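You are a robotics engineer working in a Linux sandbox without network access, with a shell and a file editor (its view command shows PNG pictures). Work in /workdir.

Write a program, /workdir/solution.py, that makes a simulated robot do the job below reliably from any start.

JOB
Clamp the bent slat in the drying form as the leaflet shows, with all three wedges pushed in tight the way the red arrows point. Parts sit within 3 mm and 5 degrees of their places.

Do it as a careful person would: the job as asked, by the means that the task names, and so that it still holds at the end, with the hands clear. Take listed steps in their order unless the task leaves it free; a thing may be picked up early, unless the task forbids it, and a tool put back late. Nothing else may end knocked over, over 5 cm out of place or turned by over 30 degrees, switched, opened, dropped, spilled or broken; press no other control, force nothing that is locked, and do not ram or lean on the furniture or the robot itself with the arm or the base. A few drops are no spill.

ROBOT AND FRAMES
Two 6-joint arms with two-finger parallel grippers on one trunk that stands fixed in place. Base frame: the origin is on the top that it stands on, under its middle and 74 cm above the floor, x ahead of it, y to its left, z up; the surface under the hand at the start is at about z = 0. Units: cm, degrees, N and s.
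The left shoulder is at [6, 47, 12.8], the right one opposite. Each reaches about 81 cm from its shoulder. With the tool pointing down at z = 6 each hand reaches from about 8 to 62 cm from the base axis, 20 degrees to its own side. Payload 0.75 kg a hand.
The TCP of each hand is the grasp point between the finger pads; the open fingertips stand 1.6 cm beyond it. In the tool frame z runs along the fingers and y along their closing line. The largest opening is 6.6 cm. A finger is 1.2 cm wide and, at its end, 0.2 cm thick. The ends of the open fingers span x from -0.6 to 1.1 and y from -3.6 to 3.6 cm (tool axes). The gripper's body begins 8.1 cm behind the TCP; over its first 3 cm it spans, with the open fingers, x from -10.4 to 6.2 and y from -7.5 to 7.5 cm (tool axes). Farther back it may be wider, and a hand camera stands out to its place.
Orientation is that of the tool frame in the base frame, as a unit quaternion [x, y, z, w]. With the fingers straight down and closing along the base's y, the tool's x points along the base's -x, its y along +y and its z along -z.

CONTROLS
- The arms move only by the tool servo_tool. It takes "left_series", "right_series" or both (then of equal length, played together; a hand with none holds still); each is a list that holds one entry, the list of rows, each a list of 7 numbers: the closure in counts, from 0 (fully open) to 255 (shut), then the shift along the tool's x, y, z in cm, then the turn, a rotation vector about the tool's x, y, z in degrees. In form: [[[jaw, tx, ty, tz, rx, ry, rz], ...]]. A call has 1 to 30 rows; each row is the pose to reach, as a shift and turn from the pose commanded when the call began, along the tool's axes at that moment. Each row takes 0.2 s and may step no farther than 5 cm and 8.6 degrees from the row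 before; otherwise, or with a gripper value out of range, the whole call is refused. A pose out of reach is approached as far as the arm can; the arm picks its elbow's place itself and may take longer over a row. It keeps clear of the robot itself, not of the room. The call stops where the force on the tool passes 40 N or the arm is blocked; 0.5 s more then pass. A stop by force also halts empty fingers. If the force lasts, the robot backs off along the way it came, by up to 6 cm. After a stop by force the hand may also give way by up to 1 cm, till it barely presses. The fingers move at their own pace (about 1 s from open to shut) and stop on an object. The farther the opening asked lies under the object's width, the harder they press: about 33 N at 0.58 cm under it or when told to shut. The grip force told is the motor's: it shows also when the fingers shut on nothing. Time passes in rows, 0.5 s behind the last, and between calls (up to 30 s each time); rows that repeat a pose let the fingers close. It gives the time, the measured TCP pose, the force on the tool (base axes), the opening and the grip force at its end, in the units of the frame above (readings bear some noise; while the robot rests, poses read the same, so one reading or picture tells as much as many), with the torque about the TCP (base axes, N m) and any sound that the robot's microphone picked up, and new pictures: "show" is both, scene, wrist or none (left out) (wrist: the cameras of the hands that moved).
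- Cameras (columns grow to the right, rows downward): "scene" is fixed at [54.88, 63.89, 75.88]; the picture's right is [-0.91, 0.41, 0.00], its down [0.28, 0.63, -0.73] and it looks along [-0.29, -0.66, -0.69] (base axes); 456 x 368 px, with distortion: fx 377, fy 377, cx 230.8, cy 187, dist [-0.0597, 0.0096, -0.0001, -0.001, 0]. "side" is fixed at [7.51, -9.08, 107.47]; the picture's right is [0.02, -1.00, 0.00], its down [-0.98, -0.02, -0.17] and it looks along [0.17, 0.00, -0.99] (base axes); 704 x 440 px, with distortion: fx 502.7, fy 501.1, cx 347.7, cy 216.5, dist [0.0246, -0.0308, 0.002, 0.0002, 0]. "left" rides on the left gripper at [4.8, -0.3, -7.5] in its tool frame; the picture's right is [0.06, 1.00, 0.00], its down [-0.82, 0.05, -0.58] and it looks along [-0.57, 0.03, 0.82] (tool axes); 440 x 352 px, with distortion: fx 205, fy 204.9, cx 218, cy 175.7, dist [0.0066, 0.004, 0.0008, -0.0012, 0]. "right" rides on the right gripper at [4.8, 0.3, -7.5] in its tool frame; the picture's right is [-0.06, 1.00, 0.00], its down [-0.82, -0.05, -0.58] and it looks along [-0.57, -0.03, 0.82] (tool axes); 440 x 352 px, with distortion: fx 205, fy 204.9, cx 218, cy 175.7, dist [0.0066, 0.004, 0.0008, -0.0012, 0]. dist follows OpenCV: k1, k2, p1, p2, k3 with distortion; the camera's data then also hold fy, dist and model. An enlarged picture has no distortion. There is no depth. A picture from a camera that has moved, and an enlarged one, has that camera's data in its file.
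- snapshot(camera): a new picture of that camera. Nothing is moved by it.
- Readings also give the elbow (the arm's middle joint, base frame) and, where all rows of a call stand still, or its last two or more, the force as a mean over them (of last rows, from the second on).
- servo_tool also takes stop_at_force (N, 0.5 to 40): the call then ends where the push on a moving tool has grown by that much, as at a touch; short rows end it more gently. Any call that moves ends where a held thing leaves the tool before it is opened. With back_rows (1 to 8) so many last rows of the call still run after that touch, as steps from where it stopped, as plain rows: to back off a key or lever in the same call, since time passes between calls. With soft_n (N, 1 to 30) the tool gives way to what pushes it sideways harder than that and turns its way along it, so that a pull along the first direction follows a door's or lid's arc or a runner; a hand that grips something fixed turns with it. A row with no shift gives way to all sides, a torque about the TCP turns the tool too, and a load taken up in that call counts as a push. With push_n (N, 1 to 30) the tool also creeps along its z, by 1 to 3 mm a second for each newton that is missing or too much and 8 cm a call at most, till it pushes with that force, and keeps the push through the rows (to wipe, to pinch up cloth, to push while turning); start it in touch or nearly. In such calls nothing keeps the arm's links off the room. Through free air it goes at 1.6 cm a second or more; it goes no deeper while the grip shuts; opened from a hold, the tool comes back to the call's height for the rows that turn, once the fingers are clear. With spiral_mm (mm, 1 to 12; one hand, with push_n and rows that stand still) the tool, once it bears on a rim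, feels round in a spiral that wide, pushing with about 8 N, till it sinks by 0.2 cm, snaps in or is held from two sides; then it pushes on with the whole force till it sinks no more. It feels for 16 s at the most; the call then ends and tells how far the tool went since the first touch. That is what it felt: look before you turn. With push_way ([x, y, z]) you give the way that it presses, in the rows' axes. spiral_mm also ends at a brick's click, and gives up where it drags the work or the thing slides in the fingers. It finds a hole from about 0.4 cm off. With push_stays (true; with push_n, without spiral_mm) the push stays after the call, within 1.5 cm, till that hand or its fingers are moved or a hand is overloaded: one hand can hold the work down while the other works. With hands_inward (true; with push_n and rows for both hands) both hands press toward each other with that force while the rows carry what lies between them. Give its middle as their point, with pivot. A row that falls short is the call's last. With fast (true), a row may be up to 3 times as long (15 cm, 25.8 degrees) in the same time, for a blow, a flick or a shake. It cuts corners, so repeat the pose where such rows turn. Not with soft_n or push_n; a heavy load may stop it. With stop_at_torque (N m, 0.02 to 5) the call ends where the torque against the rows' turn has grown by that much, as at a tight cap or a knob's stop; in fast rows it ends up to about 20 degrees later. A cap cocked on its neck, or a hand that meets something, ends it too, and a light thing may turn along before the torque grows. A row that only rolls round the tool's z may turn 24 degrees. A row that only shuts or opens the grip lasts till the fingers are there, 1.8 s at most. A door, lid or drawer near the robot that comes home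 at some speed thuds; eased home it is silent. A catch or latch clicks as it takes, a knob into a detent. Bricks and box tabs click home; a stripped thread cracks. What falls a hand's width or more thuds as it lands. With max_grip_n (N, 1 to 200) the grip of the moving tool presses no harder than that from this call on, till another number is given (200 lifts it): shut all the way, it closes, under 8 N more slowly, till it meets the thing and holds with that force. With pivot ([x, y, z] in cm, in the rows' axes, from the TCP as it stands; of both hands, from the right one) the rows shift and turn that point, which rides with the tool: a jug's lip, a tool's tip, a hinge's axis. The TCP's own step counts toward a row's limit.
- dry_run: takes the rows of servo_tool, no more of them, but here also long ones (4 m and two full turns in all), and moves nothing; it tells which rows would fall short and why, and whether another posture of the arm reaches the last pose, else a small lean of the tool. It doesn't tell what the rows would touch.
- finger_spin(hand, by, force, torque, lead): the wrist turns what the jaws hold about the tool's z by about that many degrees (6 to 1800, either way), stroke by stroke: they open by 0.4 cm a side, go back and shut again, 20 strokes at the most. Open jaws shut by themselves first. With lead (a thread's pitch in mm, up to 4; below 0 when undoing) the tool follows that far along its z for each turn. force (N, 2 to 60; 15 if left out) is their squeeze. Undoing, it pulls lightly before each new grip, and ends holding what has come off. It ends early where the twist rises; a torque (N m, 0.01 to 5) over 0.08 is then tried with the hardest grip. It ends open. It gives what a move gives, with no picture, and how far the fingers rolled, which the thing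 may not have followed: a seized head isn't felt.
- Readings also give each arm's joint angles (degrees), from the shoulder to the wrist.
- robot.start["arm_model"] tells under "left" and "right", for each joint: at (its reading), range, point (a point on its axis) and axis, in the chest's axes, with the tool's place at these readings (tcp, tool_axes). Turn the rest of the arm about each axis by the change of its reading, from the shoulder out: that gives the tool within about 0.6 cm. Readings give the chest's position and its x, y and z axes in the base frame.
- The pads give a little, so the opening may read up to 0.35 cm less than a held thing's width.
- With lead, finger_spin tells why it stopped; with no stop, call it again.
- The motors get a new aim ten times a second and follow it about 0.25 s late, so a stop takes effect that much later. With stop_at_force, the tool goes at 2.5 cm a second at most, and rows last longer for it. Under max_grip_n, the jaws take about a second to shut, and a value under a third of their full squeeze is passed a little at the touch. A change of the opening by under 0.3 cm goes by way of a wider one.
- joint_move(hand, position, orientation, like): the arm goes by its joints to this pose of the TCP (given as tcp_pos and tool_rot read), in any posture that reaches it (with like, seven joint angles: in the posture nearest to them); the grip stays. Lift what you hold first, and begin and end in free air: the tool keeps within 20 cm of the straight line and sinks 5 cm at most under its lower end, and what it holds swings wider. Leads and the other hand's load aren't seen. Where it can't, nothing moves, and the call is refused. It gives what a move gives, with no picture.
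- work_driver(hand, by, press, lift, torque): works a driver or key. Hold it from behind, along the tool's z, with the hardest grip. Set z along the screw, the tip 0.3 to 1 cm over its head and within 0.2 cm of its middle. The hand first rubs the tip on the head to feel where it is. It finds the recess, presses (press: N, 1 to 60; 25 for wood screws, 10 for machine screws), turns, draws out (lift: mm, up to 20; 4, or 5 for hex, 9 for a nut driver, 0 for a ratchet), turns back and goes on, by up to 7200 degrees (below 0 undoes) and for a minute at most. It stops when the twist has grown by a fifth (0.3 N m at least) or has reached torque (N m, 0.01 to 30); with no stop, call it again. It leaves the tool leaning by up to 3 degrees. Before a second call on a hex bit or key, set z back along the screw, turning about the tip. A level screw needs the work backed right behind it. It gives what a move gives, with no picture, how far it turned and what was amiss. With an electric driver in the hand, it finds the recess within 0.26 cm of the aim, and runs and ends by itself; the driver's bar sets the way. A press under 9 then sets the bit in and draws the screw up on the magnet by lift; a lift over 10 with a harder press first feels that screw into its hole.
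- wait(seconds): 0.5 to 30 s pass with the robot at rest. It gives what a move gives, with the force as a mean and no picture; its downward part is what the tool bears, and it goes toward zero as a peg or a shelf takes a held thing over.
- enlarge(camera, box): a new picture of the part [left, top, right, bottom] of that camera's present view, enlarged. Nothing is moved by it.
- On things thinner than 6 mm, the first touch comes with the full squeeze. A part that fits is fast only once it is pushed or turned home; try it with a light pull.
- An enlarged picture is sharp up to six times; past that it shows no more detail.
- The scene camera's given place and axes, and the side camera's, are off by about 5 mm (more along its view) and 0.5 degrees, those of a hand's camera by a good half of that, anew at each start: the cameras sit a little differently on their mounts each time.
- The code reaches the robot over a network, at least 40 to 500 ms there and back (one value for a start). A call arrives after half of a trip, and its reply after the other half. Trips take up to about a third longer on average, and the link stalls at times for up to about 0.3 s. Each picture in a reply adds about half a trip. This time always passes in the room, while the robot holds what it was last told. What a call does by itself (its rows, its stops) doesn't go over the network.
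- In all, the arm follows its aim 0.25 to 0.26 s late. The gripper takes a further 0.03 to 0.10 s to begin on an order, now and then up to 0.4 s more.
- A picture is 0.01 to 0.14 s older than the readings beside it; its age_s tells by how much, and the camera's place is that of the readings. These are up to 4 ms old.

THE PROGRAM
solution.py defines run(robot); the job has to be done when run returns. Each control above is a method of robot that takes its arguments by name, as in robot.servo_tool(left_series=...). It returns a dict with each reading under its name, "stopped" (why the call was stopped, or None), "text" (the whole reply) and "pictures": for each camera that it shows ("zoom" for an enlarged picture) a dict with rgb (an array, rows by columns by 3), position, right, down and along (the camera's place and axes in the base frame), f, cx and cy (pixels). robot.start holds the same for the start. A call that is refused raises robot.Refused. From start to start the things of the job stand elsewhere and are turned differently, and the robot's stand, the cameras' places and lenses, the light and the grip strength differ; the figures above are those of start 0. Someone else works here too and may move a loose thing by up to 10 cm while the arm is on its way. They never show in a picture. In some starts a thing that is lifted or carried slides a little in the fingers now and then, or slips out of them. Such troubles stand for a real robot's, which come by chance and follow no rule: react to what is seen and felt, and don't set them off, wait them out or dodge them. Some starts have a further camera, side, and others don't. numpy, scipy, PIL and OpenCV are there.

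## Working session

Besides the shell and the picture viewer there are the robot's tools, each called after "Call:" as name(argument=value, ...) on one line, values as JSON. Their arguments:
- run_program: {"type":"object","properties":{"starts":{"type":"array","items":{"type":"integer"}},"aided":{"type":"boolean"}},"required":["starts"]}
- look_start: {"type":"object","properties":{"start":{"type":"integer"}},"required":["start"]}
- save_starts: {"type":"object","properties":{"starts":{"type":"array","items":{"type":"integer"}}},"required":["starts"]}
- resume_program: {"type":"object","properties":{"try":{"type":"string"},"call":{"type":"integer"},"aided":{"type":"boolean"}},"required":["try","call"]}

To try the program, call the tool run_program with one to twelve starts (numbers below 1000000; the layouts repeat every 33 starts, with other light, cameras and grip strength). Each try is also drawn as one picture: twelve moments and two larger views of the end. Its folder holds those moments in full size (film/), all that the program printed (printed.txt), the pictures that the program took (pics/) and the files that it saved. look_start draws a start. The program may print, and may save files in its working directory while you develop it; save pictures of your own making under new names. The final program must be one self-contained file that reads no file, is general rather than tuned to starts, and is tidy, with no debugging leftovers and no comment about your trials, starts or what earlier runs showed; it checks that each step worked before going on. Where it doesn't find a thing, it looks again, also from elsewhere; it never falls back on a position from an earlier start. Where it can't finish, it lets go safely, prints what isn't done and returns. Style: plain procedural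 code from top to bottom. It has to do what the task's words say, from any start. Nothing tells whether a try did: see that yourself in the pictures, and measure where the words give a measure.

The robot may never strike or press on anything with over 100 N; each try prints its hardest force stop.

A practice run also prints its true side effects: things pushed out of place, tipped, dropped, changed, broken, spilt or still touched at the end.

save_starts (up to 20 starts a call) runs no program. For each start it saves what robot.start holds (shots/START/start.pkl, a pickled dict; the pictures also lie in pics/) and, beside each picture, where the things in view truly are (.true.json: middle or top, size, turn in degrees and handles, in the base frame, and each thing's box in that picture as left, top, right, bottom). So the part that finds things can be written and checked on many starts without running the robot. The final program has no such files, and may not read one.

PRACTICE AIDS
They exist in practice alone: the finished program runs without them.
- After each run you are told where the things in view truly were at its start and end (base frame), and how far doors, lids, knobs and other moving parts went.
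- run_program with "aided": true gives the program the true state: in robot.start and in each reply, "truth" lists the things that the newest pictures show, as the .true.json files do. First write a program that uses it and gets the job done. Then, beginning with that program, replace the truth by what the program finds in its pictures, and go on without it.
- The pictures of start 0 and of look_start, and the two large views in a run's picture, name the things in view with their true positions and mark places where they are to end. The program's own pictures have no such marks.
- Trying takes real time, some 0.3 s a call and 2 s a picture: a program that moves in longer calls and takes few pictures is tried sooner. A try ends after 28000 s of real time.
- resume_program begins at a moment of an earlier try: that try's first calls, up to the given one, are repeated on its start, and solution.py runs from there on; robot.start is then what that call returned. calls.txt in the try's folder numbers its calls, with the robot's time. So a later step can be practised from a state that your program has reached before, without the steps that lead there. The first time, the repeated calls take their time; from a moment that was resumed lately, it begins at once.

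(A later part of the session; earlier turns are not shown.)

```bash
cd /workdir && cat src/90_run.py; cat dev/lean.py; cat dev/cases.txt
```

```text
# ---------------------------------------------------------------- the job
# Places are given in the form's frame. A station is one hole with its arrow, dog and wedge.
# A wedge has taken up the play when its middle is abreast of its dog; driven on, it only levers the dog out.

STEPS = [("slat", None), ("block", None)] + [(kind, station) for kind in ("dog", "wedge") for station in range(3)]
SET_DOWN_GAP = {"slat": 4.3, "block": 3.1}
TIGHT = -0.08


def place_of(kind, station):
    if kind == "slat":
        return shift(ARC_CENTRE - np.mean(SLAT_RADII), 0, BOARD_TOP + SLAT_HEIGHT / 2)
    if kind == "block":
        return shift(ARC_CENTRE - np.mean(BLOCK_RADII), 0, BOARD_TOP + BLOCK_HEIGHT / 2)
    if kind == "dog":
        return shift(*HOLES[station], BOARD_TOP - PIN_LENGTH + DOG_LENGTH / 2)
    return wedge_place(station, 0, 0)


def wedge_place(station, short, gap):
    """A wedge with one face along the block, that far short of tight and that far off the block."""
    face = station_frame(STATIONS[station], BLOCK_RADII[1] + gap, BOARD_TOP + WEDGE_HEIGHT / 2)
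    return face @ shift(0.22 - short, 0.875, 0) @ pose(rot_z(-WEDGE_ANGLE))


def arrow_direction(station):
    return (form_pose() @ station_frame(STATIONS[station], 0))[:3, 0]


def misplacement(thing, station):
    """A part's shift and turn from its place, in that place's axes."""
    local = inv(form_pose() @ place_of(thing["kind"], station)) @ thing["pose"]
    error = min((untwist(local @ twin) for twin in SYMMETRIES[thing["kind"]]), key=lambda error: norm(error[3:]))
    return error * [1, 1, 1, 1, 1, thing["kind"] != "dog"]


def near_place(thing, station):
    """Whether a part is in its place or only wants a push to get there."""
    x, y, z, *tilt, yaw = misplacement(thing, station)
    if thing["kind"] == "dog":
        return np.hypot(x, y) < 0.4 and -0.9 < z < 0.35 and norm(tilt) < 4.5
    if thing["kind"] == "wedge":
        return -4 < x < 1.2 and abs(y) < 0.7 and abs(z) < 0.5 and norm(tilt) < 7 and abs(yaw) < 12
    return -SET_DOWN_GAP[thing["kind"]] - 1.2 < x < 0.5 and abs(y) < min(0.6 - 0.4 * x, 0.95) and abs(z) < 0.5 \
        and norm(tilt) < 4 and abs(yaw) < 7


def occupant(kind, station):
    return next((thing for thing in WORLD["things"] if thing["kind"] == kind and near_place(thing, station)), None)


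def look_on_form(things, unlike=(), facing=None):
    """Measures parts against the form, the first of which has to be seen; gives the view."""
    kind = things[0]["kind"]
    view = look_at(np.vstack([corners_of(thing) for thing in things]), 25 if kind in BANDS else 20, unlike, things, facing)
    align_on_form(view)
    views = with_close_up(view, *things)
    for thing in things:
        thing["loose"] = {"dog": 1.5, "wedge": 0.6}.get(thing["kind"], 0.4)
        thing["seen"] = lies_as_known(views, thing, 0.7, 0.3 if kind == "dog" else 0.06)
    return view


def inspect(thing, station):
    """Looks at a part on the form, if need be from a second side, and gives its misplacement."""
    view = look_on_form([thing])
    if not thing["seen"] or not near_place(thing, station):
        look_on_form([thing], [view["tool"]])
    if not thing["seen"] or not near_place(thing, station):
        thing["lost"] = True
        raise Trouble(f"the {thing['kind']} isn't seen at its place")
    return misplacement(thing, station)


def loose_parts(kind):
    """The parts of a kind that are still to be placed; where some lie on the form, only those."""
    loose = [thing for thing in WORLD["things"] if thing["kind"] == kind and not any(near_place(thing, k) for k in range(3))]
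    return [thing for thing in loose if support_height(thing["pose"][:3, 3]) > 1] or loose


def fetch(kind, goal):
    """Picks up the handiest loose part of a kind with a grip that suits the goal; gives hand and goal for that grip."""
    for _ in range(7):
        if not loose_parts(kind):
            take_stock(survey("right") + survey("left"))
        if not loose_parts(kind):
            raise Trouble(f"no {kind} is found")
        plans = [(plan_carry(thing, goal, False), thing) for thing in loose_parts(kind)]
        if min(plan["cost"] for plan, _ in plans) > 14:
            plans = [(plan_carry(thing, goal), thing) for thing in loose_parts(kind)]
        plan, thing = min(plans, key=lambda entry: entry[0]["cost"])
        if plan["cost"] == np.inf:
            shove_clear(thing)
        elif pick_up(thing, plan):
            if plan["final"]:
                return plan["hand"], plan["to"]
            put_down(plan["hand"], plan["to"])
    raise Trouble(f"the {kind} can't be picked up")


def bring_band(kind):
    """Stands the slat or the block on the board, a little before its place."""
    return put_down(*fetch(kind, form_pose() @ shift(-SET_DOWN_GAP[kind], 0, 0) @ place_of(kind, None)))


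def bring_dog(station):
    """Leads a dog's pin into its hole, feeling round where it meets the rim, and lets it drop home."""
    hand, goal = fetch("dog", form_pose() @ place_of("dog", station))
    drift = carry_over(hand, goal, PIN_LENGTH + 3.5)
    move(hand, above(tool_for(hand, drift @ goal), PIN_LENGTH + 2.0))
    seen = align_on_form(measure_in_hand(hand)) @ goal
    for x, y in ((0, 0), (0.3, 0), (0, 0.3), (-0.3, 0), (0, -0.3)):
        aim = shift(x, y, 0) @ seen
        for height in (1.4, 0.9, 0.5):
            lower(hand, above(aim, PIN_LENGTH + height), np.inf, step=0.4)
        if sinks_to(hand, above(aim, 0.7), 0, 0.6):
            measure_in_hand(hand)
            if (WORLD["held"][hand]["pose"] - aim)[2, 3] < PIN_LENGTH - 0.4:
                return let_go(hand, goal)
    raise Trouble("the dog's pin doesn't go into its hole")


def bring_wedge(station):
    """Lowers a wedge beside its dog and slides its thin end in between dog and block."""
    place = form_pose() @ wedge_place(station, 1.7, 0.19)
    hand, goal = fetch("wedge", place)
    entry, thin_end = form_pose() @ wedge_place(station, 4.1, 0.42) @ inv(place) @ goal, (3.2, 0, 0)
    drift = carry_over(hand, entry, 4.5)
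    lower(hand, above(drift @ entry, 3.5), 0.1, thin_end)
    touch_down(hand, above(drift @ entry, 0.35), 0)
    lower(hand, above(drift @ entry, 0.35), 0.12, thin_end)
    lower(hand, above(drift @ goal, 0.25), np.inf, step=0.6)
    touch_down(hand, drift @ goal, 0.1)
    return let_go(hand, goal)


def seat_band(thing):
    """Pushes the slat or the block home against what is behind it; tells whether it had to."""
    point = [-np.ptp(SLAT_RADII if thing["kind"] == "slat" else BLOCK_RADII) / 2, 0,
             1.3 - (SLAT_HEIGHT if thing["kind"] == "slat" else BLOCK_HEIGHT) / 2]
    covered, doubted = occupant(*(("block", None) if thing["kind"] == "slat" else ("wedge", 1))), False
    for rounds in range(5):
        error = inspect(thing, None)
        if covered or error[0] > -0.2:
            return rounds > 0
        spot, direction = apply(thing["pose"], point), form_pose()[:3, 0]
        stance = plan_push(thing, spot, direction, -error[0], nearest_hands(spot))
        doubted = not doubted and not still_there(thing, stance)
        if not doubted:
            push(thing, stance, direction, 0, 0.3 - error[0])
            thing["pose"] = form_pose() @ place_of(thing["kind"], None)
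    raise Trouble(f"the {thing['kind']} doesn't go home")


def wedge_excess(wedge, station):
    """How far a wedge stands past tight, measured against its dog from two sides."""
    dog, poses, offsets = occupant("dog", station), [], []
    while dog and len(poses) < 4 and (len(offsets) < 2 or len(offsets) < 3 and np.ptp(offsets) > 0.06):
        poses.append(look_on_form([wedge, dog], poses, bearing(arrow_direction(station)) - 90)["tool"])
        if wedge["seen"] and dog["seen"]:
            foot = apply(dog["pose"], [0, 0, PIN_LENGTH - DOG_LENGTH / 2])
            offsets.append((wedge["pose"][:3, 3] - foot) @ arrow_direction(station))
    if not offsets or not near_place(wedge, station):
        inspect(wedge, station)
        raise Trouble("the wedge can't be measured against its dog")
    return np.median(offsets) - TIGHT


def seat_wedge(wedge, station):
    """Pushes a wedge along its arrow till it is tight, or eases it back from too far; tells whether it had to.

    The first push stops short. Later ones keep its stance and add what the pictures show to be missing.
    """
    way = 0
    for pushes in range(7):
        excess = wedge_excess(wedge, station)
        if abs(excess) < (0.05 if 0 < pushes < 4 else 0.075):
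            return pushes > 0
        direction, length = -np.sign(excess) * arrow_direction(station), abs(excess)
        if way != np.sign(excess):
            spot = apply(wedge["pose"], [np.sign(excess) * 3.2, 0, -0.2])
            stance = plan_push(wedge, spot, direction, length, nearest_hands(spot))
            way, went, length = np.sign(excess), 0, length - 0.3
        went = push(wedge, stance, direction, went, went + length)
    raise Trouble("the wedge doesn't come to be tight")


def see_to(kind, station):
    """Does one step of the leaflet or finds it done; tells whether anything had to be moved."""
    thing = occupant(kind, station)
    fresh = thing is None
    if fresh:
        thing = bring_band(kind) if kind in BANDS else bring_dog(station) if kind == "dog" else bring_wedge(station)
    if kind == "dog":
        thing["pose"] = form_pose() @ place_of(kind, station)
        inspect(thing, station)
        return fresh
    return (seat_band(thing) if kind in BANDS else seat_wedge(thing, station)) or fresh


def recover():
    """Frees the hands after a trouble and finds the parts whose whereabouts are in doubt."""
    for hand in SHOULDER:
        if hand in WORLD["held"]:
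            empty_hand(hand)["lost"] = True
        withdraw(hand)
        WORLD["arms"][hand]["in_step"] = False
    for thing in list(WORLD["things"]):
        if thing.get("lost") and any(thing is other for other in WORLD["things"]):
            find_again(thing)


def begin(robot):
    WORLD.clear()
    WORLD.update(robot=robot, reply=robot.start, things=[], held={}, shunned=[], form_found=False, wall=np.inf,
                 calibration=np.r_[30.0, -5.0, np.zeros(26)], covariance=np.diag(CALIBRATION_SPREAD ** 2),
                 table_colours={hand: [] for hand in SHOULDER},
                 arms={hand: {"command": read_pose(hand, robot.start), "bias": np.zeros(6), "jaw": FULL_OPENING, "in_step": False}
                       for hand in SHOULDER})
    WORLD["first_views"] = {hand: make_view(hand, robot.start["pictures"][hand], robot.start) for hand in SHOULDER}


def get_bearings():
    """Calibrates both arms on the form, and finds the leaflet and the parts."""
    views, WORLD["things"] = [], []
    for hand in ("right", "left"):
        take_over(hand)
        views += calibrate(hand)[:1]
        views += survey(hand)
        if hand == "right":
            WORLD["things"].append(find_leaflet(views))
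            WORLD["wall"] = apply(WORLD["things"][0]["pose"], [LEAFLET_DEPTH + 2, 0, 0])[0]
        for view in views:
            if view["hand"] == hand:
                calibrate_on_form(view)
    take_stock(views)


def clear_away():
    """Lets go of what is still held and parks both arms."""
    for hand in sorted(SHOULDER, key=lambda hand: hand not in WORLD["held"]):
        try:
            if hand in WORLD["held"]:
                empty_hand(hand)
            withdraw(hand)
            park(hand)
        except Exception as trouble:
            print(f"the {hand} arm isn't parked:", trouble)


def run(robot):
    """Goes through the leaflet's steps till one whole pass finds every part in its place."""
    begin(robot)
    oriented, left_to_do, troubles = False, list(STEPS), []
    for _ in range(14):
        try:
            recover()
            if not oriented:
                get_bearings()
                oriented = True
            left_to_do, moved = list(STEPS), False
            for step in STEPS:
                moved |= see_to(*step)
                left_to_do.remove(step)
            if not moved:
                break
        except Exception as trouble:
            print("trouble:", trouble)
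            troubles.append((str(trouble), len(left_to_do)))
            if troubles.count(troubles[-1]) > 3:
                break
    clear_away()
    if left_to_do:
        print("not done:", ", ".join(kind if station is None else f"{kind} {station + 1}" for kind, station in left_to_do))
    else:
        print("the slat is clamped")
import sys,time; sys.path.insert(0,'/workdir/dev')
from off import *
CASES=[('029_start9','wedge',(122,123),(30.3,-5,4.2)),('029_start9','wedge',(136,137),(30,-6,4.2)),('029_start9','wedge',(144,145),(30,-6,4.2)),('029_start0','block',(35,36),(29,-1,4.2)),
 ('029_start1','slat',(25,26),(29,9,1.5)),('029_start3','wedge',(92,93),(25,-10,1.5)),('029_start3','wedge',(111,112),(22,-15,1.5)),('028_start5','dog',(21,22),(30.5,-22.3,1.5)),('028_start5','slat',(30,31),(30,-1,4)),('028_start16','dog',(70,71),(31,-22,4.2)),('027_start16','dog',(75,76),(29.3,-11,4.2))]
CASES+=eval(open('/workdir/dev/cases.txt').read())
for n,(run,kind,ids,spot) in enumerate(CASES):
    if sys.argv[1:] and str(n) not in sys.argv[1:]: continue
    d=pickle.load(open(f'/workdir/runs/{run}/end.pkl','rb')); WORLD.clear(); WORLD.update(d['W']); WORLD['held']={}
    vs=[make_view(*d['views'][k]) for k in ids]; T=truth_things(d['views'][ids[-1]][2]['truth'])
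    tr=min((t for t in T if t['kind']==kind),key=lambda t:norm(t['pose'][:2,3]-spot[:2]))
    keep=[t for t in WORLD['things'] if t['kind'] in('leaflet','stand') or any(u is not tr and u['kind']==t['kind'] and norm(u['pose'][:3,3]-t['pose'][:3,3])<1 for u in T)]
    WORLD['things']=keep; t0=time.time(); r=search(vs,kind,1,np.array(spot),14,keep,True)
    print(n,run,kind,'truth',tr['t']['centre'],tr['t']['yaw'],tr['t']['tilt'],'|',[(x['pose'][:3,3],'yaw %.0f tilt %.0f t%.2f loose %s'%(bearing(x['pose'][:3,0]),np.degrees(np.arccos(x['pose'][2,2])),x['trust'],x['loose'])) for x in r],'%.1fs'%(time.time()-t0))
[]
```

```bash
cd /workdir && cat src/20_arm.py
```

```text
# ---------------------------------------------------------------- the arms and their calibration
# Joints: heading, shoulder, elbow, forearm roll, wrist pitch, tool spin.
# The calibration holds the form's x, y, z and yaw, then for each arm six joint offsets and its camera's mount error.

SHOULDER = {"left": np.array([6, 47, 12.8]), "right": np.array([6, -47, 12.8])}
UPPER_ARM, FOREARM, HAND_LENGTH, ELBOW_BEND = 30.6, 30.0, 20.0, 11.25
JOINT_LOW, JOINT_HIGH = np.array([-150, -98, 31, -110, 18, -166]), np.array([150, 67, 168, 110, 121, 166])
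OFFSETS = {"left": slice(4, 10), "right": slice(16, 22)}
MOUNT = {"left": slice(10, 16), "right": slice(22, 28)}
CALIBRATION_SPREAD = np.array([20, 20, 0.15, 30] + 2 * [1.0, 0.5, 0.5, 2.5, 2.5, 2.5, 0.2, 0.2, 0.4, 0.25, 0.25, 0.25])
OTHER = {"left": "right", "right": "left"}
FULL_OPENING = 6.6
FINGERTIP = np.array([0.37, 0, 1.53])
CAMERA = np.array([4.8, 0, -7.5])

WORLD = {}


def elbow_of(hand, joints):
    return SHOULDER[hand] + rot_z(joints[0]) @ rot_y(joints[1] + ELBOW_BEND)[:, 2] * UPPER_ARM


def forward(hand, joints):
    forearm = rot_z(joints[0]) @ rot_y(joints[1] + joints[2])
    axes = forearm @ rot_z(joints[3]) @ rot_y(joints[4]) @ rot_z(joints[5])
    return pose(axes, elbow_of(hand, joints) + forearm[:, 2] * FOREARM + axes[:, 2] * HAND_LENGTH)


def inverse(hand, tool):
    """Joint angles for a tool pose; out of reach, the elbow comes out straight."""
    wrist = tool[:3, 3] - HAND_LENGTH * tool[:3, 2] - SHOULDER[hand]
    out, far = np.hypot(*wrist[:2]), norm(wrist)
    upper = np.arctan2(out, wrist[2]) - np.arccos(min(1, (UPPER_ARM ** 2 + far ** 2 - FOREARM ** 2) / (2 * UPPER_ARM * far)))
    fore = np.degrees(np.arctan2(out - UPPER_ARM * np.sin(upper), wrist[2] - UPPER_ARM * np.cos(upper)))
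    upper, heading = np.degrees(upper) - ELBOW_BEND, bearing(wrist)
    rest = (rot_z(heading) @ rot_y(fore)).T @ tool[:3, :3]
    return np.array([heading, upper, fore - upper, bearing(rest[:, 2]), np.degrees(np.arccos(np.clip(rest[2, 2], -1, 1))),
                     bearing([-rest[2, 0], rest[2, 1]])])


def joint_margin(hand, tool):
    """Degrees left to the nearest joint limit; below zero where the pose is out of reach."""
    joints = inverse(hand, tool) - WORLD["calibration"][OFFSETS[hand]]
    return min((joints - JOINT_LOW).min(), (JOINT_HIGH - joints).min())


def correction(hand, joints, calibration):
    """Turns a pose as read at these joint angles into the true one."""
    return forward(hand, joints + calibration[OFFSETS[hand]]) @ inv(forward(hand, joints))


def read_pose(hand, reply):
    return pose(Rotation.from_quat(reply[hand + "_tool_rot"]).as_matrix(), reply[hand + "_tcp_pos"])


def tool_pose(hand):
    read = read_pose(hand, WORLD["reply"])
    return correction(hand, inverse(hand, read), WORLD["calibration"]) @ read


def opening(hand):
    return WORLD["reply"][hand + "_grip_width"]


def form_pose(calibration=None):
    calibration = WORLD["calibration"] if calibration is None else calibration
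    return pose(rot_z(calibration[3]), calibration[:3])


def obstacles(skip=()):
    """The form and all things known, but for those held or named."""
    skip = [*skip, *WORLD["held"].values()]
    things = [{"kind": "form", "pose": form_pose()}] if WORLD["form_found"] else []
    return things + [thing for thing in WORLD["things"] if not any(thing is other for other in skip)]


# ---------------------------------------------------------------- clearance

def finger_section(z, width):
    """Least and greatest x, then inner and outer y, of a finger at a height z of the tool frame."""
    back = min(FINGERTIP[2] - z, 5.0)
    return -0.12 - 0.5 * back, 0.86 + 0.3 * back, width / 2 + 0.07 * back, width / 2 + 0.15 + 0.47 * back


def finger_points(width):
    points = []
    for z in (FINGERTIP[2], 1.0, 0.4, -0.3, -1.2, -2.3, -3.5, -5.2):
        x0, x1, inner, outer = finger_section(z, width)
        points += [[x, side * y, z] for x in np.linspace(x0, x1, 3 if z > 0 else 4)
                   for y in (inner, outer) for side in (1, -1)]
    return np.array(points)


BODY_BALLS = np.array(
    [[x, y, z, 1.2] for x in (-2.4, -0.5, 1.4) for y in np.linspace(-6.5, 6.5, 8) for z in (-8.3, -10.3)]
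    + [[x, y, z, 1.3] for x, z in ((-9.3, -9.3), (-7, -10.5), (-7.5, -12.5), (-5, -11.5)) for y in (-1.3, 1.3)]
    + [[5, 0, -8.3, 1.4], [3.5, 0, -8.6, 1.0]] + [[0, 0, z, 4.0] for z in (-14, -17, -20)])
HAND_CORE = np.array([[-0.5, 0, -1], [0.3, 4, -5.6], [0.3, -4, -5.6], [-2.2, 0, -9.7], [-5.7, 0, -13]])


def arm_balls(hand, tool, width):
    """The fingers, hand and forearm as rows of centre and radius."""
    elbow, wrist = elbow_of(hand, inverse(hand, tool)), apply(tool, [0, 0, -HAND_LENGTH])
    fingers = apply(tool, finger_points(width))
    return np.r_[np.c_[fingers, np.zeros(len(fingers))], np.c_[apply(tool, BODY_BALLS[:, :3]), BODY_BALLS[:, 3]],
                 np.c_[np.linspace(elbow, wrist, 6)[:-1], np.full(5, 4.0)]]


def room_distance(points):
    """Distance from the table, the wall behind the leaflet, the arms' feet and the trunk."""
    gaps = [points[:, 2] - WORLD["calibration"][2], WORLD["wall"] - points[:, 0]]
    posts = [(0, 0, 5.8, 9.0), (-2, 0, 4.5, 80.0)]
    posts += [(6, y, radius, top) for y in (47, -47) for radius, top in ((10.3, 2.0), (6.8, 16.0))]
    for x, y, radius, top in posts:
        gaps.append(np.maximum(np.hypot(points[:, 0] - x, points[:, 1] - y) - radius, points[:, 2] - top))
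    return np.min(gaps, axis=0)


def balls_clearance(balls, things):
    gaps = np.min([room_distance(balls[:, :3])] + [distance_to(thing, balls[:, :3]) for thing in things], axis=0)
    return (gaps - balls[:, 3]).min()


def arms_apart(hand, tool, other_tool):
    """Gap between the two arms, with each hand taken as a few large balls."""
    spots = np.array([[0, 0, -2, 4], [0, 4, -7, 4.5], [0, -4, -7, 4.5], [-7, 0, -11, 4.5], [2, 0, -9, 4.5], [0, 0, -15, 4.5]])
    both = []
    for side, placed in ((hand, tool), (OTHER[hand], other_tool)):
        forearm = np.linspace(elbow_of(side, inverse(side, placed)), apply(placed, [0, 0, -HAND_LENGTH]), 6)
        both.append(np.r_[np.c_[apply(placed, spots[:, :3]), spots[:, 3]], np.c_[forearm, np.full(6, 4.5)]])
    return (norm(both[0][:, None, :3] - both[1][:, :3], axis=2) - both[0][:, 3:] - both[1][:, 3]).min()


def clearance(hand, tool, width):
    """Least gap around the arm, and what it holds, at a pose on its way."""
    balls = arm_balls(hand, tool, width)
    held = WORLD["held"].get(hand)
    if held:
        points = apply(tool @ held["in_hand"], SHAPES[held["kind"]]["edges"][::3, :3])
        balls = np.r_[balls, np.c_[points, np.zeros(len(points))]]
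    return min(balls_clearance(balls, obstacles()), arms_apart(hand, tool, tool_pose(OTHER[hand])))


# ---------------------------------------------------------------- motion

def sag_and_play(hand, joints):
    """How far each joint's command must lie off it to bear the arm's weight, and how much farther to overcome friction."""
    upper, fore = np.sin(np.radians([joints[1] + ELBOW_BEND, joints[1] + joints[2]]))
    load = 0.008 * (3 * UPPER_ARM * upper + 2 * FOREARM * fore)
    sag = np.array([0, -1.21 * load, -0.5, 0, 0, 0]) + WORLD["arms"][hand]["bias"]
    return sag, np.array([0.12, 0.14 + 0.68 * abs(load), 0.35, 0.1, 0.16, 0.15])


def resting_command(hand):
    """The command that would hold the arm where it is read to be."""
    joints = inverse(hand, read_pose(hand, WORLD["reply"]))
    return forward(hand, joints + sag_and_play(hand, joints)[0])


def limited_rows(start, goals):
    """Goals with poses put in between wherever one row would step too far."""
    rows = []
    for goal in goals:
        step = untwist(inv(start) @ goal)
        count = int(max(norm(step[:3]) / 4.8, norm(step[3:]) / 8.2)) + 1
        rows += [start @ twist(step * (k + 1) / count) for k in range(count)]
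        start = goal
    return rows


def send(hand, goals):
    """Plays commanded poses and keeps track of where the command stands afterwards."""
    arm = WORLD["arms"][hand]
    goals, jaw = limited_rows(arm["command"], goals), int(round(255 * (1 - arm["jaw"] / FULL_OPENING)))
    while goals:
        rows = [untwist(inv(arm["command"]) @ goal) for goal in goals[:30]]
        count = next((k for k, row in enumerate(rows) if norm(row[3:]) > 160), len(rows))
        series = [[[jaw, *map(float, row)] for row in rows[:count]]]
        reply = WORLD["reply"] = WORLD["robot"].servo_tool(**{hand + "_series": series})
        read, played, goals = read_pose(hand, reply), [arm["command"]] + goals[:count], goals[count:]
        arm["command"] = played[-1].copy()
        if reply["stopped"]:
            line = [a @ twist(untwist(inv(a) @ b) * share) for a, b in zip(played, played[1:]) for share in np.linspace(0, 1, 5)]
            arm["command"] = min(line, key=lambda goal: norm(untwist(inv(goal) @ read) * [1, 1, 1, 0.3, 0.3, 0.3]))
            arm["in_step"], goals = False, []
        miss = untwist(inv(arm["command"]) @ read)
        if "out of reach" in reply["text"] or norm(miss[:3]) > 4 or norm(miss[3:]) > 6:
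            arm["command"], arm["in_step"] = resting_command(hand), False
    return reply


def get_in_step(hand):
    """In free air, makes the command known again: rows count from it, and a stop leaves it uncertain."""
    arm = WORLD["arms"][hand]
    if not arm["in_step"]:
        arm["bias"] = np.zeros(6)
        command = resting_command(hand)
        try:
            WORLD["reply"] = WORLD["robot"].joint_move(
                hand=hand, position=command[:3, 3].tolist(), orientation=Rotation.from_matrix(command[:3, :3]).as_quat().tolist(),
                like=list(WORLD["reply"][hand + "_joint angles"]))
            arm["command"], arm["in_step"] = command, True
        except WORLD["robot"].Refused as refusal:
            print("the command stays as estimated:", refusal)


def drive(hand, path, free=True):
    """Moves through true poses, leading each joint by its sag and play; in free air it learns what is left over."""
    arm = WORLD["arms"][hand]
    start = joints = inverse(hand, read_pose(hand, WORLD["reply"]))
    sag, play = sag_and_play(hand, joints)
    lead = np.clip((inverse(hand, arm["command"]) - joints - sag) / play, -1, 1)
    goals = []
    for tool in path:
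        wanted = inverse(hand, tool) - WORLD["calibration"][OFFSETS[hand]]
        lead, joints = np.clip(lead + (wanted - joints) / 0.12, -1, 1), wanted
        sag, play = sag_and_play(hand, joints)
        goals.append(forward(hand, joints + sag + lead * play))
    reply = send(hand, goals)
    if free and arm["in_step"]:
        reached = inverse(hand, read_pose(hand, reply))
        lag = inverse(hand, arm["command"]) - reached - sag
        moved = (abs(lead) == 1) & (abs(reached - start) > 0.15) & (abs(joints - start) < 12)
        change = np.where(moved, 0.7 * (lag - lead * play), np.clip(0, lag - play, lag + play))
        arm["bias"] = np.clip(arm["bias"] + change, -2, 2)
    return reply


def eased(length):
    """Shares of a way for each row, slow at both ends; length is the number of rows at full speed."""
    count = int(1.4 * length) + 2
    t = np.arange(1, count + 1) / count
    return t * t * (3 - 2 * t)


def straight(start, goal, step):
    way = untwist(inv(start) @ goal)
    return [start @ twist(way * share) for share in eased(max(norm(way[:3]) / step, norm(way[3:]) / 6))]


def move(hand, goal, step=2.0, free=True):
    return drive(hand, straight(tool_pose(hand), goal, step), free)


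def feel_down(hand, goal, beyond, step=0.35):
    """Sinks to a pose and beyond it, but no farther than the tool follows; gives how far above the pose it stays."""
    for height in np.arange(-beyond, (tool_pose(hand) - goal)[2, 3] - 0.1, step)[::-1]:
        reply = drive(hand, [shift(0, 0, height) @ goal] * 2, False)
        lag = (tool_pose(hand) - goal)[2, 3] - height
        if reply["stopped"] or lag > (0.5 if reply[hand + "_contact_force"][2] > 4.5 else 1.1):
            break
    return (tool_pose(hand) - goal)[2, 3]


def settle(hand, goal, tolerance=0.1, point=FINGERTIP, tries=6):
    """Corrects in free air till a point of the tool is within tolerance sideways; gives the miss that is left."""
    for attempt in range(tries + 1):
        miss = apply(goal, point) - apply(tool_pose(hand), point)
        size = norm(miss * [1, 1, 0.5])
        if size < tolerance or attempt == tries:
            return size
        drive(hand, [goal])


def set_jaw(hand, width):
    arm = WORLD["arms"][hand]
    arm["jaw"] = float(np.clip(width, 0, FULL_OPENING))
    return send(hand, [arm["command"]] * 3)


def way_state(hand, tool):
    """Wrist centre, yaw (unwound as the tool's spin joint has it) and tilt: the terms in which ways are laid."""
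    level = tool[:3, :3] @ pointing_down(0).T
    yaw = bearing([level[0, 0] + level[1, 1], level[1, 0] - level[0, 1]])
    joints = inverse(hand, tool)
    yaw = joints[0] - joints[5] + wrap(yaw - joints[0] + joints[5])
    tilt = Rotation.from_matrix(pointing_down(yaw).T @ tool[:3, :3]).as_rotvec(degrees=True)
    return np.r_[apply(tool, [0, 0, -HAND_LENGTH]), yaw, tilt[:2]]


def way_pose(state):
    axes = pointing_down(state[3]) @ rot_vec([*state[4:], 0])
    return pose(axes, state[:3] + HAND_LENGTH * axes[:, 2])


def raised(hand, state, height):
    """The state with its wrist at least that high, drawn in towards the shoulder where the reach asks for it."""
    wrist = np.r_[state[:2], max(state[2], height)] - SHOULDER[hand]
    wrist[:2] *= min(1, np.sqrt(max(59.0 ** 2 - wrist[2] ** 2, 1)) / norm(wrist[:2]))
    return np.r_[wrist + SHOULDER[hand], state[3:]]


def way_through(states):
    states = np.array(states)
    steps = np.diff(states, axis=0)
    lengths = np.maximum((norm(steps[:, :3], axis=1) + 0.35 * norm(steps[:, 4:], axis=1)) / 4.2, norm(steps[:, 3:], axis=1) / 7.5)
    marks = np.r_[0, np.cumsum(lengths + 1e-6)]
    return [way_pose(np.array([np.interp(share * marks[-1], marks, column) for column in states.T]))
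            for share in eased(marks[-1])]


def plan_way(hand, goal):
    """The lowest simple way to the goal that keeps clear of everything, or else the clearest."""
    start = tool_pose(hand)
    width = max(opening(hand), WORLD["arms"][hand]["jaw"])
    wanted = min(2.0, clearance(hand, start, width) - 0.2, clearance(hand, goal, width) - 0.2)
    slack = min(0, joint_margin(hand, start), joint_margin(hand, goal)) - 2
    first, last = way_state(hand, start), way_state(hand, goal)
    best = (-np.inf, None)
    for height, radius in itertools.product((0, 31, 34, 37, 41, 46, 52), (None, 36)):
        states = [first, raised(hand, first, height), raised(hand, last, height), last]
        if radius:
            middle = (states[1] + states[2]) / 2
            middle[:2] = SHOULDER[hand][:2] + radius * unit(middle[:2] - SHOULDER[hand][:2])
            states[2:2] = [np.r_[middle[:3], states[1][3:]], np.r_[middle[:3], states[2][3:]]]
        way, gap = way_through(states), np.inf
        for k, tool in enumerate(way):
            near_end = min(norm(tool[:3, 3] - end[:3, 3]) for end in (start, goal))
            gap = min(gap, clearance(hand, tool, width) - min(2.0, wanted + 0.15 * near_end),
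                      (joint_margin(hand, tool) - slack) / 3)
            if gap < best[0]:
                break
        if gap >= 0:
            return way
        best = max(best, (gap, way), key=lambda entry: entry[0])
    if best[0] < -2.0:
        raise Trouble(f"the {hand} arm finds no clear way")
    return best[1]


def travel(hand, goal):
    """Goes to a pose in free air."""
    for _ in range(2):
        get_in_step(hand)
        stopped = drive(hand, plan_way(hand, goal))["stopped"]
        if stopped:
            raise Trouble(f"the {hand} arm was stopped on its way: {stopped}")
        get_in_step(hand)
        miss = untwist(inv(goal) @ tool_pose(hand))
        if norm(miss[:3]) < 1.8 and norm(miss[3:]) < 4:
            return
    WORLD["shunned"].append((hand, goal))
    raise Trouble(f"the {hand} arm doesn't get to where it was sent")


def parking_pose(hand):
    side = np.sign(SHOULDER[hand][1])
    return pose(pointing_down(-20 * side), (30, 42 * side, 28))


def park(hand):
    if norm(tool_pose(hand)[:3, 3] - parking_pose(hand)[:3, 3]) > 3:
        travel(hand, parking_pose(hand))
```

```bash
cd /workdir && sed -n 1,140p src/30_views.py; grep -n "^def " src/10_geometry.py src/30_views.py; cat dev/t_drop.py dev/resume.py dev/t_flat.py
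```

```text
# ---------------------------------------------------------------- pictures
# A view holds a picture's features (log brightness, red over green, green over blue) and where it was taken.
# Its drift is how far the arm, by its readings, takes the form to be from where the calibration has it.

def project(view, points):
    """Pixels of points given in the camera's frame."""
    return points[..., :2] / np.maximum(points[..., 2:], 0.3) * view["focal"] + view["centre"]


def sample(image, pixels, border=cv2.BORDER_CONSTANT):
    grid = pixels.astype(np.float32).reshape(-1, pixels.shape[-2], 2)
    parts = [cv2.remap(image, grid[k:k + 30000], None, cv2.INTER_LINEAR, borderMode=border) for k in range(0, len(grid), 30000)]
    return np.concatenate(parts).reshape(pixels.shape[:-1] + image.shape[2:])


def camera_pose(view, calibration=None):
    calibration = WORLD["calibration"] if calibration is None else calibration
    camera = view["camera"] @ twist(calibration[MOUNT[view["hand"]]])
    return inv(view["drift"]) @ correction(view["hand"], view["joints"], calibration) @ camera


def tool_in_camera(view, calibration):
    return inv(view["camera"] @ twist(calibration[MOUNT[view["hand"]]])) @ view["tool"]


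def finger_mask(view):
    """Where the hand's own fingers hide the scene."""
    mask = np.zeros(view["features"].shape[:2], np.uint8)
    half, seen_from = view["opening"] / 2, tool_in_camera(view, WORLD["calibration"])
    tip = [[x, half + y, FINGERTIP[2]] for x in (-0.12, 0.86) for y in (0, 0.15)]
    knee = [[-1.9, half + 0.45, -3.4], [-2.8, half + 2.3, -3.4], [1.9, half + 0.45, -3.4], [1.9, half + 2.3, -3.4]]
    root = [[x, half + y, z] for x, z in ((-2.8, -7.5), (2.3, -3.2), (2.3, -5.6)) for y in (0.45, 2.6)]
    for side, corners in itertools.product((1, -1), (tip + knee, knee + root)):
        pixels = project(view, apply(seen_from, np.array(corners) * [1, side, 1]))
        cv2.fillConvexPoly(mask, cv2.convexHull(np.int32(pixels)), 255)
    size = 2 * int(view["focal"][0] * 0.012 + 2) + 1
    return cv2.dilate(mask, np.ones((size, size), np.uint8))


def make_view(hand, picture, reply):
    rgb, focal = picture["rgb"], np.array([picture["f"], picture.get("fy", picture["f"])])
    matrix = np.array([[focal[0], 0, picture["cx"]], [0, focal[1], picture["cy"]], [0, 0, 1]])
    maps = cv2.initUndistortRectifyMap(matrix, np.array(picture.get("dist", np.zeros(5)), float), None, matrix,
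                                       rgb.shape[1::-1], cv2.CV_32FC1)
    rgb = cv2.remap(rgb.astype(np.float32), *maps, cv2.INTER_LINEAR, borderMode=cv2.BORDER_REPLICATE)
    log = np.log(cv2.GaussianBlur(rgb, (0, 0), 0.7) + 6)
    axes = Rotation.from_matrix(np.c_[picture["right"], picture["down"], picture["along"]]).as_matrix()
    view = {"hand": hand, "focal": focal, "centre": matrix[:2, 2], "camera": pose(axes, picture["position"]),
            "tool": read_pose(hand, reply), "joints": inverse(hand, read_pose(hand, reply)),
            "opening": reply[hand + "_grip_width"], "drift": np.eye(4),
            "features": np.dstack([log.mean(2), log[..., 0] - log[..., 1], log[..., 1] - log[..., 2]])}
    view["mask"] = finger_mask(view)
    return view


def look(hand):
    return make_view(hand, WORLD["robot"].snapshot(camera=hand)["pictures"][hand], WORLD["reply"])


def look_closely(view, points):
    """An enlarged view around points of the base frame, or None where they are out of the picture."""
    size = np.array(view["mask"].shape[::-1])
    pixels = np.clip(project(view, apply(inv(camera_pose(view)), points)), 0, size - 1)
    half = size / 2 * np.clip((np.ptp(pixels, axis=0) / size).max() * 1.5, 0.2, 1)
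    if np.ptp(pixels, axis=0).min() < 2 or half[0] > 0.42 * size[0]:
        return None
    middle = np.clip((pixels.min(0) + pixels.max(0)) / 2, half, size - half)
    box = [int(value) for value in np.r_[middle - half, middle + half]]
    picture = WORLD["robot"].enlarge(camera=view["hand"], box=box)["pictures"]["zoom"]
    return {**make_view(view["hand"], picture, WORLD["reply"]), "drift": view["drift"]}


# ---------------------------------------------------------------- fitting a shape's edges

def visible_edges(view, placed, edges, kind, others):
    """Those edges of a shape at a pose in the camera's frame that the view should show."""
    eye = inv(placed)[:3, 3]
    towards = unit(eye - edges[:, :3])
    first, second = (towards * edges[:, 6:9]).sum(1), (towards * edges[:, 9:]).sum(1)
    sharp = (edges[:, 6:9] * edges[:, 9:]).sum(1) < 0.7
    edges = edges[np.where(sharp, np.maximum(first, second) > 0.1, first * second < 0)]
    points = apply(placed, edges[:, :3])
    pixels = project(view, points)
    keep = (points[:, 2] > 2) & ((pixels > 4) & (pixels < np.array(view["mask"].shape[::-1]) - 5)).all(1)
    if kind and keep.any():
        keep &= sample(view["mask"], pixels) == 0
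        scene = [{"kind": other["kind"], "pose": inv(camera_pose(view)) @ other["pose"]} for other in others]
        for thing in [{"kind": kind, "pose": placed}] + scene:
            keep &= first_hit(thing, np.zeros(3), points) > 1 - 0.3 / norm(points, axis=1)
    return edges[keep]


def match_edges(view, placed, edges, reach):
    """Seeks across each edge, up to reach pixels, for the nearest strong step in the picture."""
    points = apply(placed, edges[:, :3])
    pixels = project(view, points)
    along = unit(project(view, apply(placed, edges[:, :3] + 0.05 * edges[:, 3:6])) - pixels)
    across = along[:, ::-1] * [1, -1]
    offsets = np.arange(-reach - 2.5, reach + 2.6, 0.5)
    line = pixels[:, None] + across[:, None] * offsets[:, None]
    profile = sum(sample(view["features"], line + along[:, None] * k, cv2.BORDER_REPLICATE) for k in (-1.5, 0, 1.5)) / 3
    step = norm(gaussian_filter1d(profile, 1.6, axis=1, order=1) * [2, 4, 4], axis=2)[:, 4:-4]
    offsets = offsets[4:-4]
    peak = (step[:, 1:-1] >= step[:, :-2]) & (step[:, 1:-1] > step[:, 2:])
    merit = peak * np.minimum(step[:, 1:-1], 0.12) * np.exp(-(offsets[1:-1] / reach) ** 2)
    rows, best = np.arange(len(edges)), merit.argmax(1)
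    before, at, after = step[rows, best], step[rows, best + 1], step[rows, best + 2]
    found = offsets[best + 1] + 0.25 * np.clip((before - after) / np.minimum(before - 2 * at + after, -1e-9), -1, 1)
    return {"points": edges[:, :3], "across": across, "at": (pixels * across).sum(1) + found,
            "trust": np.clip(at * peak[rows, best] / 0.06, 0, 1),
            "noise": np.hypot(0.45, 0.035 * view["focal"][0] / points[:, 2])}


def fit_edges(views, kind, edges, place, prior, covariance, reach, others=(), guess=None):
    """Fits numbers to the edges in the views; place(numbers, view) is the shape's pose in that camera's frame.

    The search narrows from reach (cm). Gives the numbers, their covariance, the share of the visible edges that
    were found where the fit puts them, and the number of those.
    """
    numbers, information = np.array(prior if guess is None else guess, float), inv(covariance)
    for narrowing in (1, 0.7, 0.45, 0.3, 0.15, 0, 0):
        matches = []
        for view in views:
            placed = place(numbers, view)
            shown = visible_edges(view, placed, edges, kind, others)
            if len(shown):
                scale = view["focal"][0] / np.median(apply(placed, shown[:, :3])[:, 2])
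                pixels = 2.0 + scale * max(0.08, reach * narrowing)
                matches.append((view, match_edges(view, placed, shown, round(pixels)), pixels))
        if not matches:
            return np.array(prior, float), covariance, 0.0, 0

        def misses(trial):
            return np.concatenate([(project(view, apply(place(trial, view), match["points"])) * match["across"]).sum(1)
                                   - match["at"] for view, match, _ in matches])

        trust, noise = (np.concatenate([match[key] for _, match, _ in matches]) for key in ("trust", "noise"))
        soft = np.concatenate([np.full(len(match["at"]), 0.25 * pixels) for _, match, pixels in matches])
src/10_geometry.py:22:def rot_x(angle):
src/10_geometry.py:27:def rot_y(angle):
src/10_geometry.py:32:def rot_z(angle):
src/10_geometry.py:37:def rot_vec(vector):
src/10_geometry.py:41:def pose(rotation=np.eye(3), position=(0, 0, 0)):
src/10_geometry.py:47:def shift(*vector):
src/10_geometry.py:51:def twist(six):
src/10_geometry.py:55:def untwist(matrix):
src/10_geometry.py:59:def apply(matrix, points):
src/10_geometry.py:63:def unit(vectors):
src/10_geometry.py:67:def bearing(vector):
src/10_geometry.py:71:def wrap(angle):
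src/10_geometry.py:75:def pointing_down(yaw, tilt=0.0):
src/10_geometry.py:100:def rectangle(x0, x1, y0, y1):
src/10_geometry.py:104:def circle(centre, radius, corners=12):
src/10_geometry.py:109:def arc(centre_x, radius, half_angle, pieces=18):
src/10_geometry.py:114:def station_frame(angle, radius, height=0.0):
src/10_geometry.py:119:def prism_edges(outline, bottom, top, spacing=0.5):
src/10_geometry.py:137:def face_skin(corners, spacing):
src/10_geometry.py:146:def prism_shape(outline, height, spacing, edge_spacing):
src/10_geometry.py:160:def band_outline(radii, share):
src/10_geometry.py:165:def band_shape(radii, height, crown):
src/10_geometry.py:181:def dog_shape():
src/10_geometry.py:204:def form_shape():
src/10_geometry.py:219:def leaflet_shape():
src/10_geometry.py:243:def cross_2d(a, b):
src/10_geometry.py:247:def first_hit(thing, origin, rays):
src/10_geometry.py:271:def distance_to(thing, points, within=7.0):
src/30_views.py:7:def project(view, points):
src/30_views.py:12:def sample(image, pixels, border=cv2.BORDER_CONSTANT):
src/30_views.py:18:def camera_pose(view, calibration=None):
src/30_views.py:24:def tool_in_camera(view, calibration):
src/30_views.py:28:def finger_mask(view):
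src/30_views.py:42:def make_view(hand, picture, reply):
src/30_views.py:58:def look(hand):
src/30_views.py:62:def look_closely(view, points):
src/30_views.py:77:def visible_edges(view, placed, edges, kind, others):
src/30_views.py:95:def match_edges(view, placed, edges, reach):
src/30_views.py:116:def fit_edges(views, kind, edges, place, prior, covariance, reach, others=(), guess=None):
src/30_views.py:155:def recalibrate(view, kind, edges, place, slack, reach, others=(), guess=None):
src/30_views.py:166:def calibrate_on_fingers(view):
src/30_views.py:182:def form_guesses(view, around, spread, turn):
src/30_views.py:205:def calibrate_on_form(view, search=False):
src/30_views.py:221:def look_from(hand, tool):
src/30_views.py:232:def calibrate(hand):
# practice only: lets parts fall in mid-carry, to exercise the recovery
DROPS = {'left': 3, 'rng': None}
def _drive(hand, path, free=True, _d=drive):
    held = WORLD['held'].get(hand)
    if DROPS['rng'] is None: DROPS['rng'] = np.random.default_rng(int(abs(WORLD['robot'].start['left_tcp_pos'][0]) * 100) + SEED)
    if held and DROPS['left'] and len(path) > 7 and free and opening(hand) > 0.5 and DROPS['rng'].random() < RATE[held['kind']]:
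        k = int(len(path) * DROPS['rng'].choice([0.3, 0.5, 0.7, 0.85, 0.95])); DROPS['left'] -= 1
        _d(hand, path[:k], free); say('DROP', held['kind'], 'at', brief(tool_pose(hand) @ held['in_hand']))
        set_jaw(hand, held['width'] + 0.6); set_jaw(hand, 0)
        return _d(hand, path[k:], free)
    return _d(hand, path, free)
drive = _drive
SEED = 1; RATE = {'slat': 0.15, 'block': 0.3, 'dog': 0.22, 'wedge': 0.25}
job = run
def run(robot): guarded(robot, job)
def resume_from(RUN, steps, lost=('slat',), things=None):
    global begin, get_bearings, STEPS
    d = pickle.load(open(f'/workdir/runs/{RUN}/end.pkl', 'rb')); b = begin
    def begin(robot):
        start = robot.start
        class R:
            Refused = robot.Refused
            def __getattr__(self, n): return getattr(robot, n)
        r = R(); r.start = {**d['views'][0][2], 'pictures': {h: p for h, p, _ in d['views'][:2]}}
        b(r); WORLD['robot'] = robot; WORLD['reply'] = robot.wait(seconds=0.5)
        for k in ('calibration', 'covariance', 'things', 'wall', 'form_found', 'table_colours'): WORLD[k] = d['W'][k]
        for h in SHOULDER: WORLD['arms'][h]['command'] = resting_command(h)
        for t in WORLD['things']:
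            t['lost'] = t['kind'] in lost
    def get_bearings(): pass
    STEPS = STEPS[:steps]
def truth_of(name):
    r = WORLD['robot'].snapshot(camera='scene')
    return [(t['centre'], t['yaw'], t['tilt']) for t in r.get('truth', []) if name in t['name']]
exec(open('/workdir/dev/resume.py').read())
resume_from('022_start2', 1)
def _peek(r, c, hand, *a):
    if abs(tool_pose(hand)[2, 1]) > 0.6:
        say('   peek', truth_of('bent slat'), 'opening', opening(hand), 'F', WORLD['reply'][hand + '_contact_force'], 'roll %.1f' % np.degrees(np.arcsin(abs(tool_pose(hand)[2, 1])))); WORLD['robot'].snapshot(camera=hand)
for n in ('touch_down', 'set_jaw', 'move'): wrapped(n, _peek)
job = run
def run(robot): guarded(robot, job)
```

```bash
cd /workdir && cat dev/ed.py dev/build.sh; dev/build.sh t_job.py; time python3 dev/lean.py
```

```text
def sub(f,a,b):
    import glob
    f=glob.glob('/workdir/src/%s*'%f)[0] if f.isdigit() else f
    s=open(f).read(); assert s.count(a)==1,(f,a,s.count(a)); open(f,'w').write(s.replace(a,b))
#!/bin/bash
cd /workdir; cat src/*.py > solution.py
if [ -n "$1" ]; then cat dev/hook.py dev/$1 >> solution.py; fi
cat src/*.py > dev/sol.py; python3 -m py_compile solution.py
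0 029_start9 wedge truth [31.0, -6.0, 5.1] -88.0 31 | [(array([30.74, -5.67,  4.23]), 'yaw 99 tilt 68 t0.41 loose 8')] 2.1s
1 029_start9 wedge truth [31.0, -6.0, 5.1] -88.0 31 | [(array([29.96, -5.94,  4.63]), 'yaw -96 tilt 0 t0.30 loose 0.3')] 3.8s
2 029_start9 wedge truth [31.0, -6.0, 5.1] -88.0 31 | [(array([30.55, -5.68,  4.56]), 'yaw 99 tilt 73 t0.36 loose 8')] 4.0s
3 029_start0 block truth [26.1, 2.1, 3.8] -126.0 23 | [(array([ 18.93, -10.11,   1.6 ]), 'yaw -9 tilt 19 t0.22 loose 4')] 12.9s
4 029_start1 slat truth [28.0, 11.0, 2.2] -154.0 90 | [(array([27.55, 11.49,  0.64]), 'yaw 153 tilt 91 t0.54 loose 4')] 3.6s
5 029_start3 wedge truth [21.1, -10.4, 0.9] -127.0 90 | [(array([ 20.53, -10.35,   0.89]), 'yaw 53 tilt 92 t0.61 loose 1')] 1.9s
6 029_start3 wedge truth [21.1, -10.3, 0.9] -127.0 90 | [(array([ 20.54, -10.32,   0.89]), 'yaw 53 tilt 92 t0.71 loose 1')] 1.0s
7 028_start5 dog truth [31.5, -22.3, 3.4] 22.0 38 | [(array([ 30.42, -21.95,   3.28]), 'yaw -145 tilt 21 t0.32 loose 8')] 3.4s
8 028_start5 slat truth [27.6, 2.9, 5.4] -106.0 0 | [(array([25.18,  3.27,  5.24]), 'yaw -16 tilt 0 t0.66 loose 0.3')] 2.9s
9 028_start16 dog truth [28.2, -21.1, 4.0] -93.0 90 | [(array([ 28.15, -20.64,   3.75]), 'yaw 29 tilt 90 t0.71 loose 1.5')] 1.2s
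10 027_start16 dog truth [29.3, -11.2, 4.6] 124.0 0 | [(array([ 29.22, -10.78,   4.4 ]), 'yaw 1 tilt 0 t0.47 loose 0.3')] 2.6s
real	0m42.845s
user	0m41.162s
sys	0m1.035s
```

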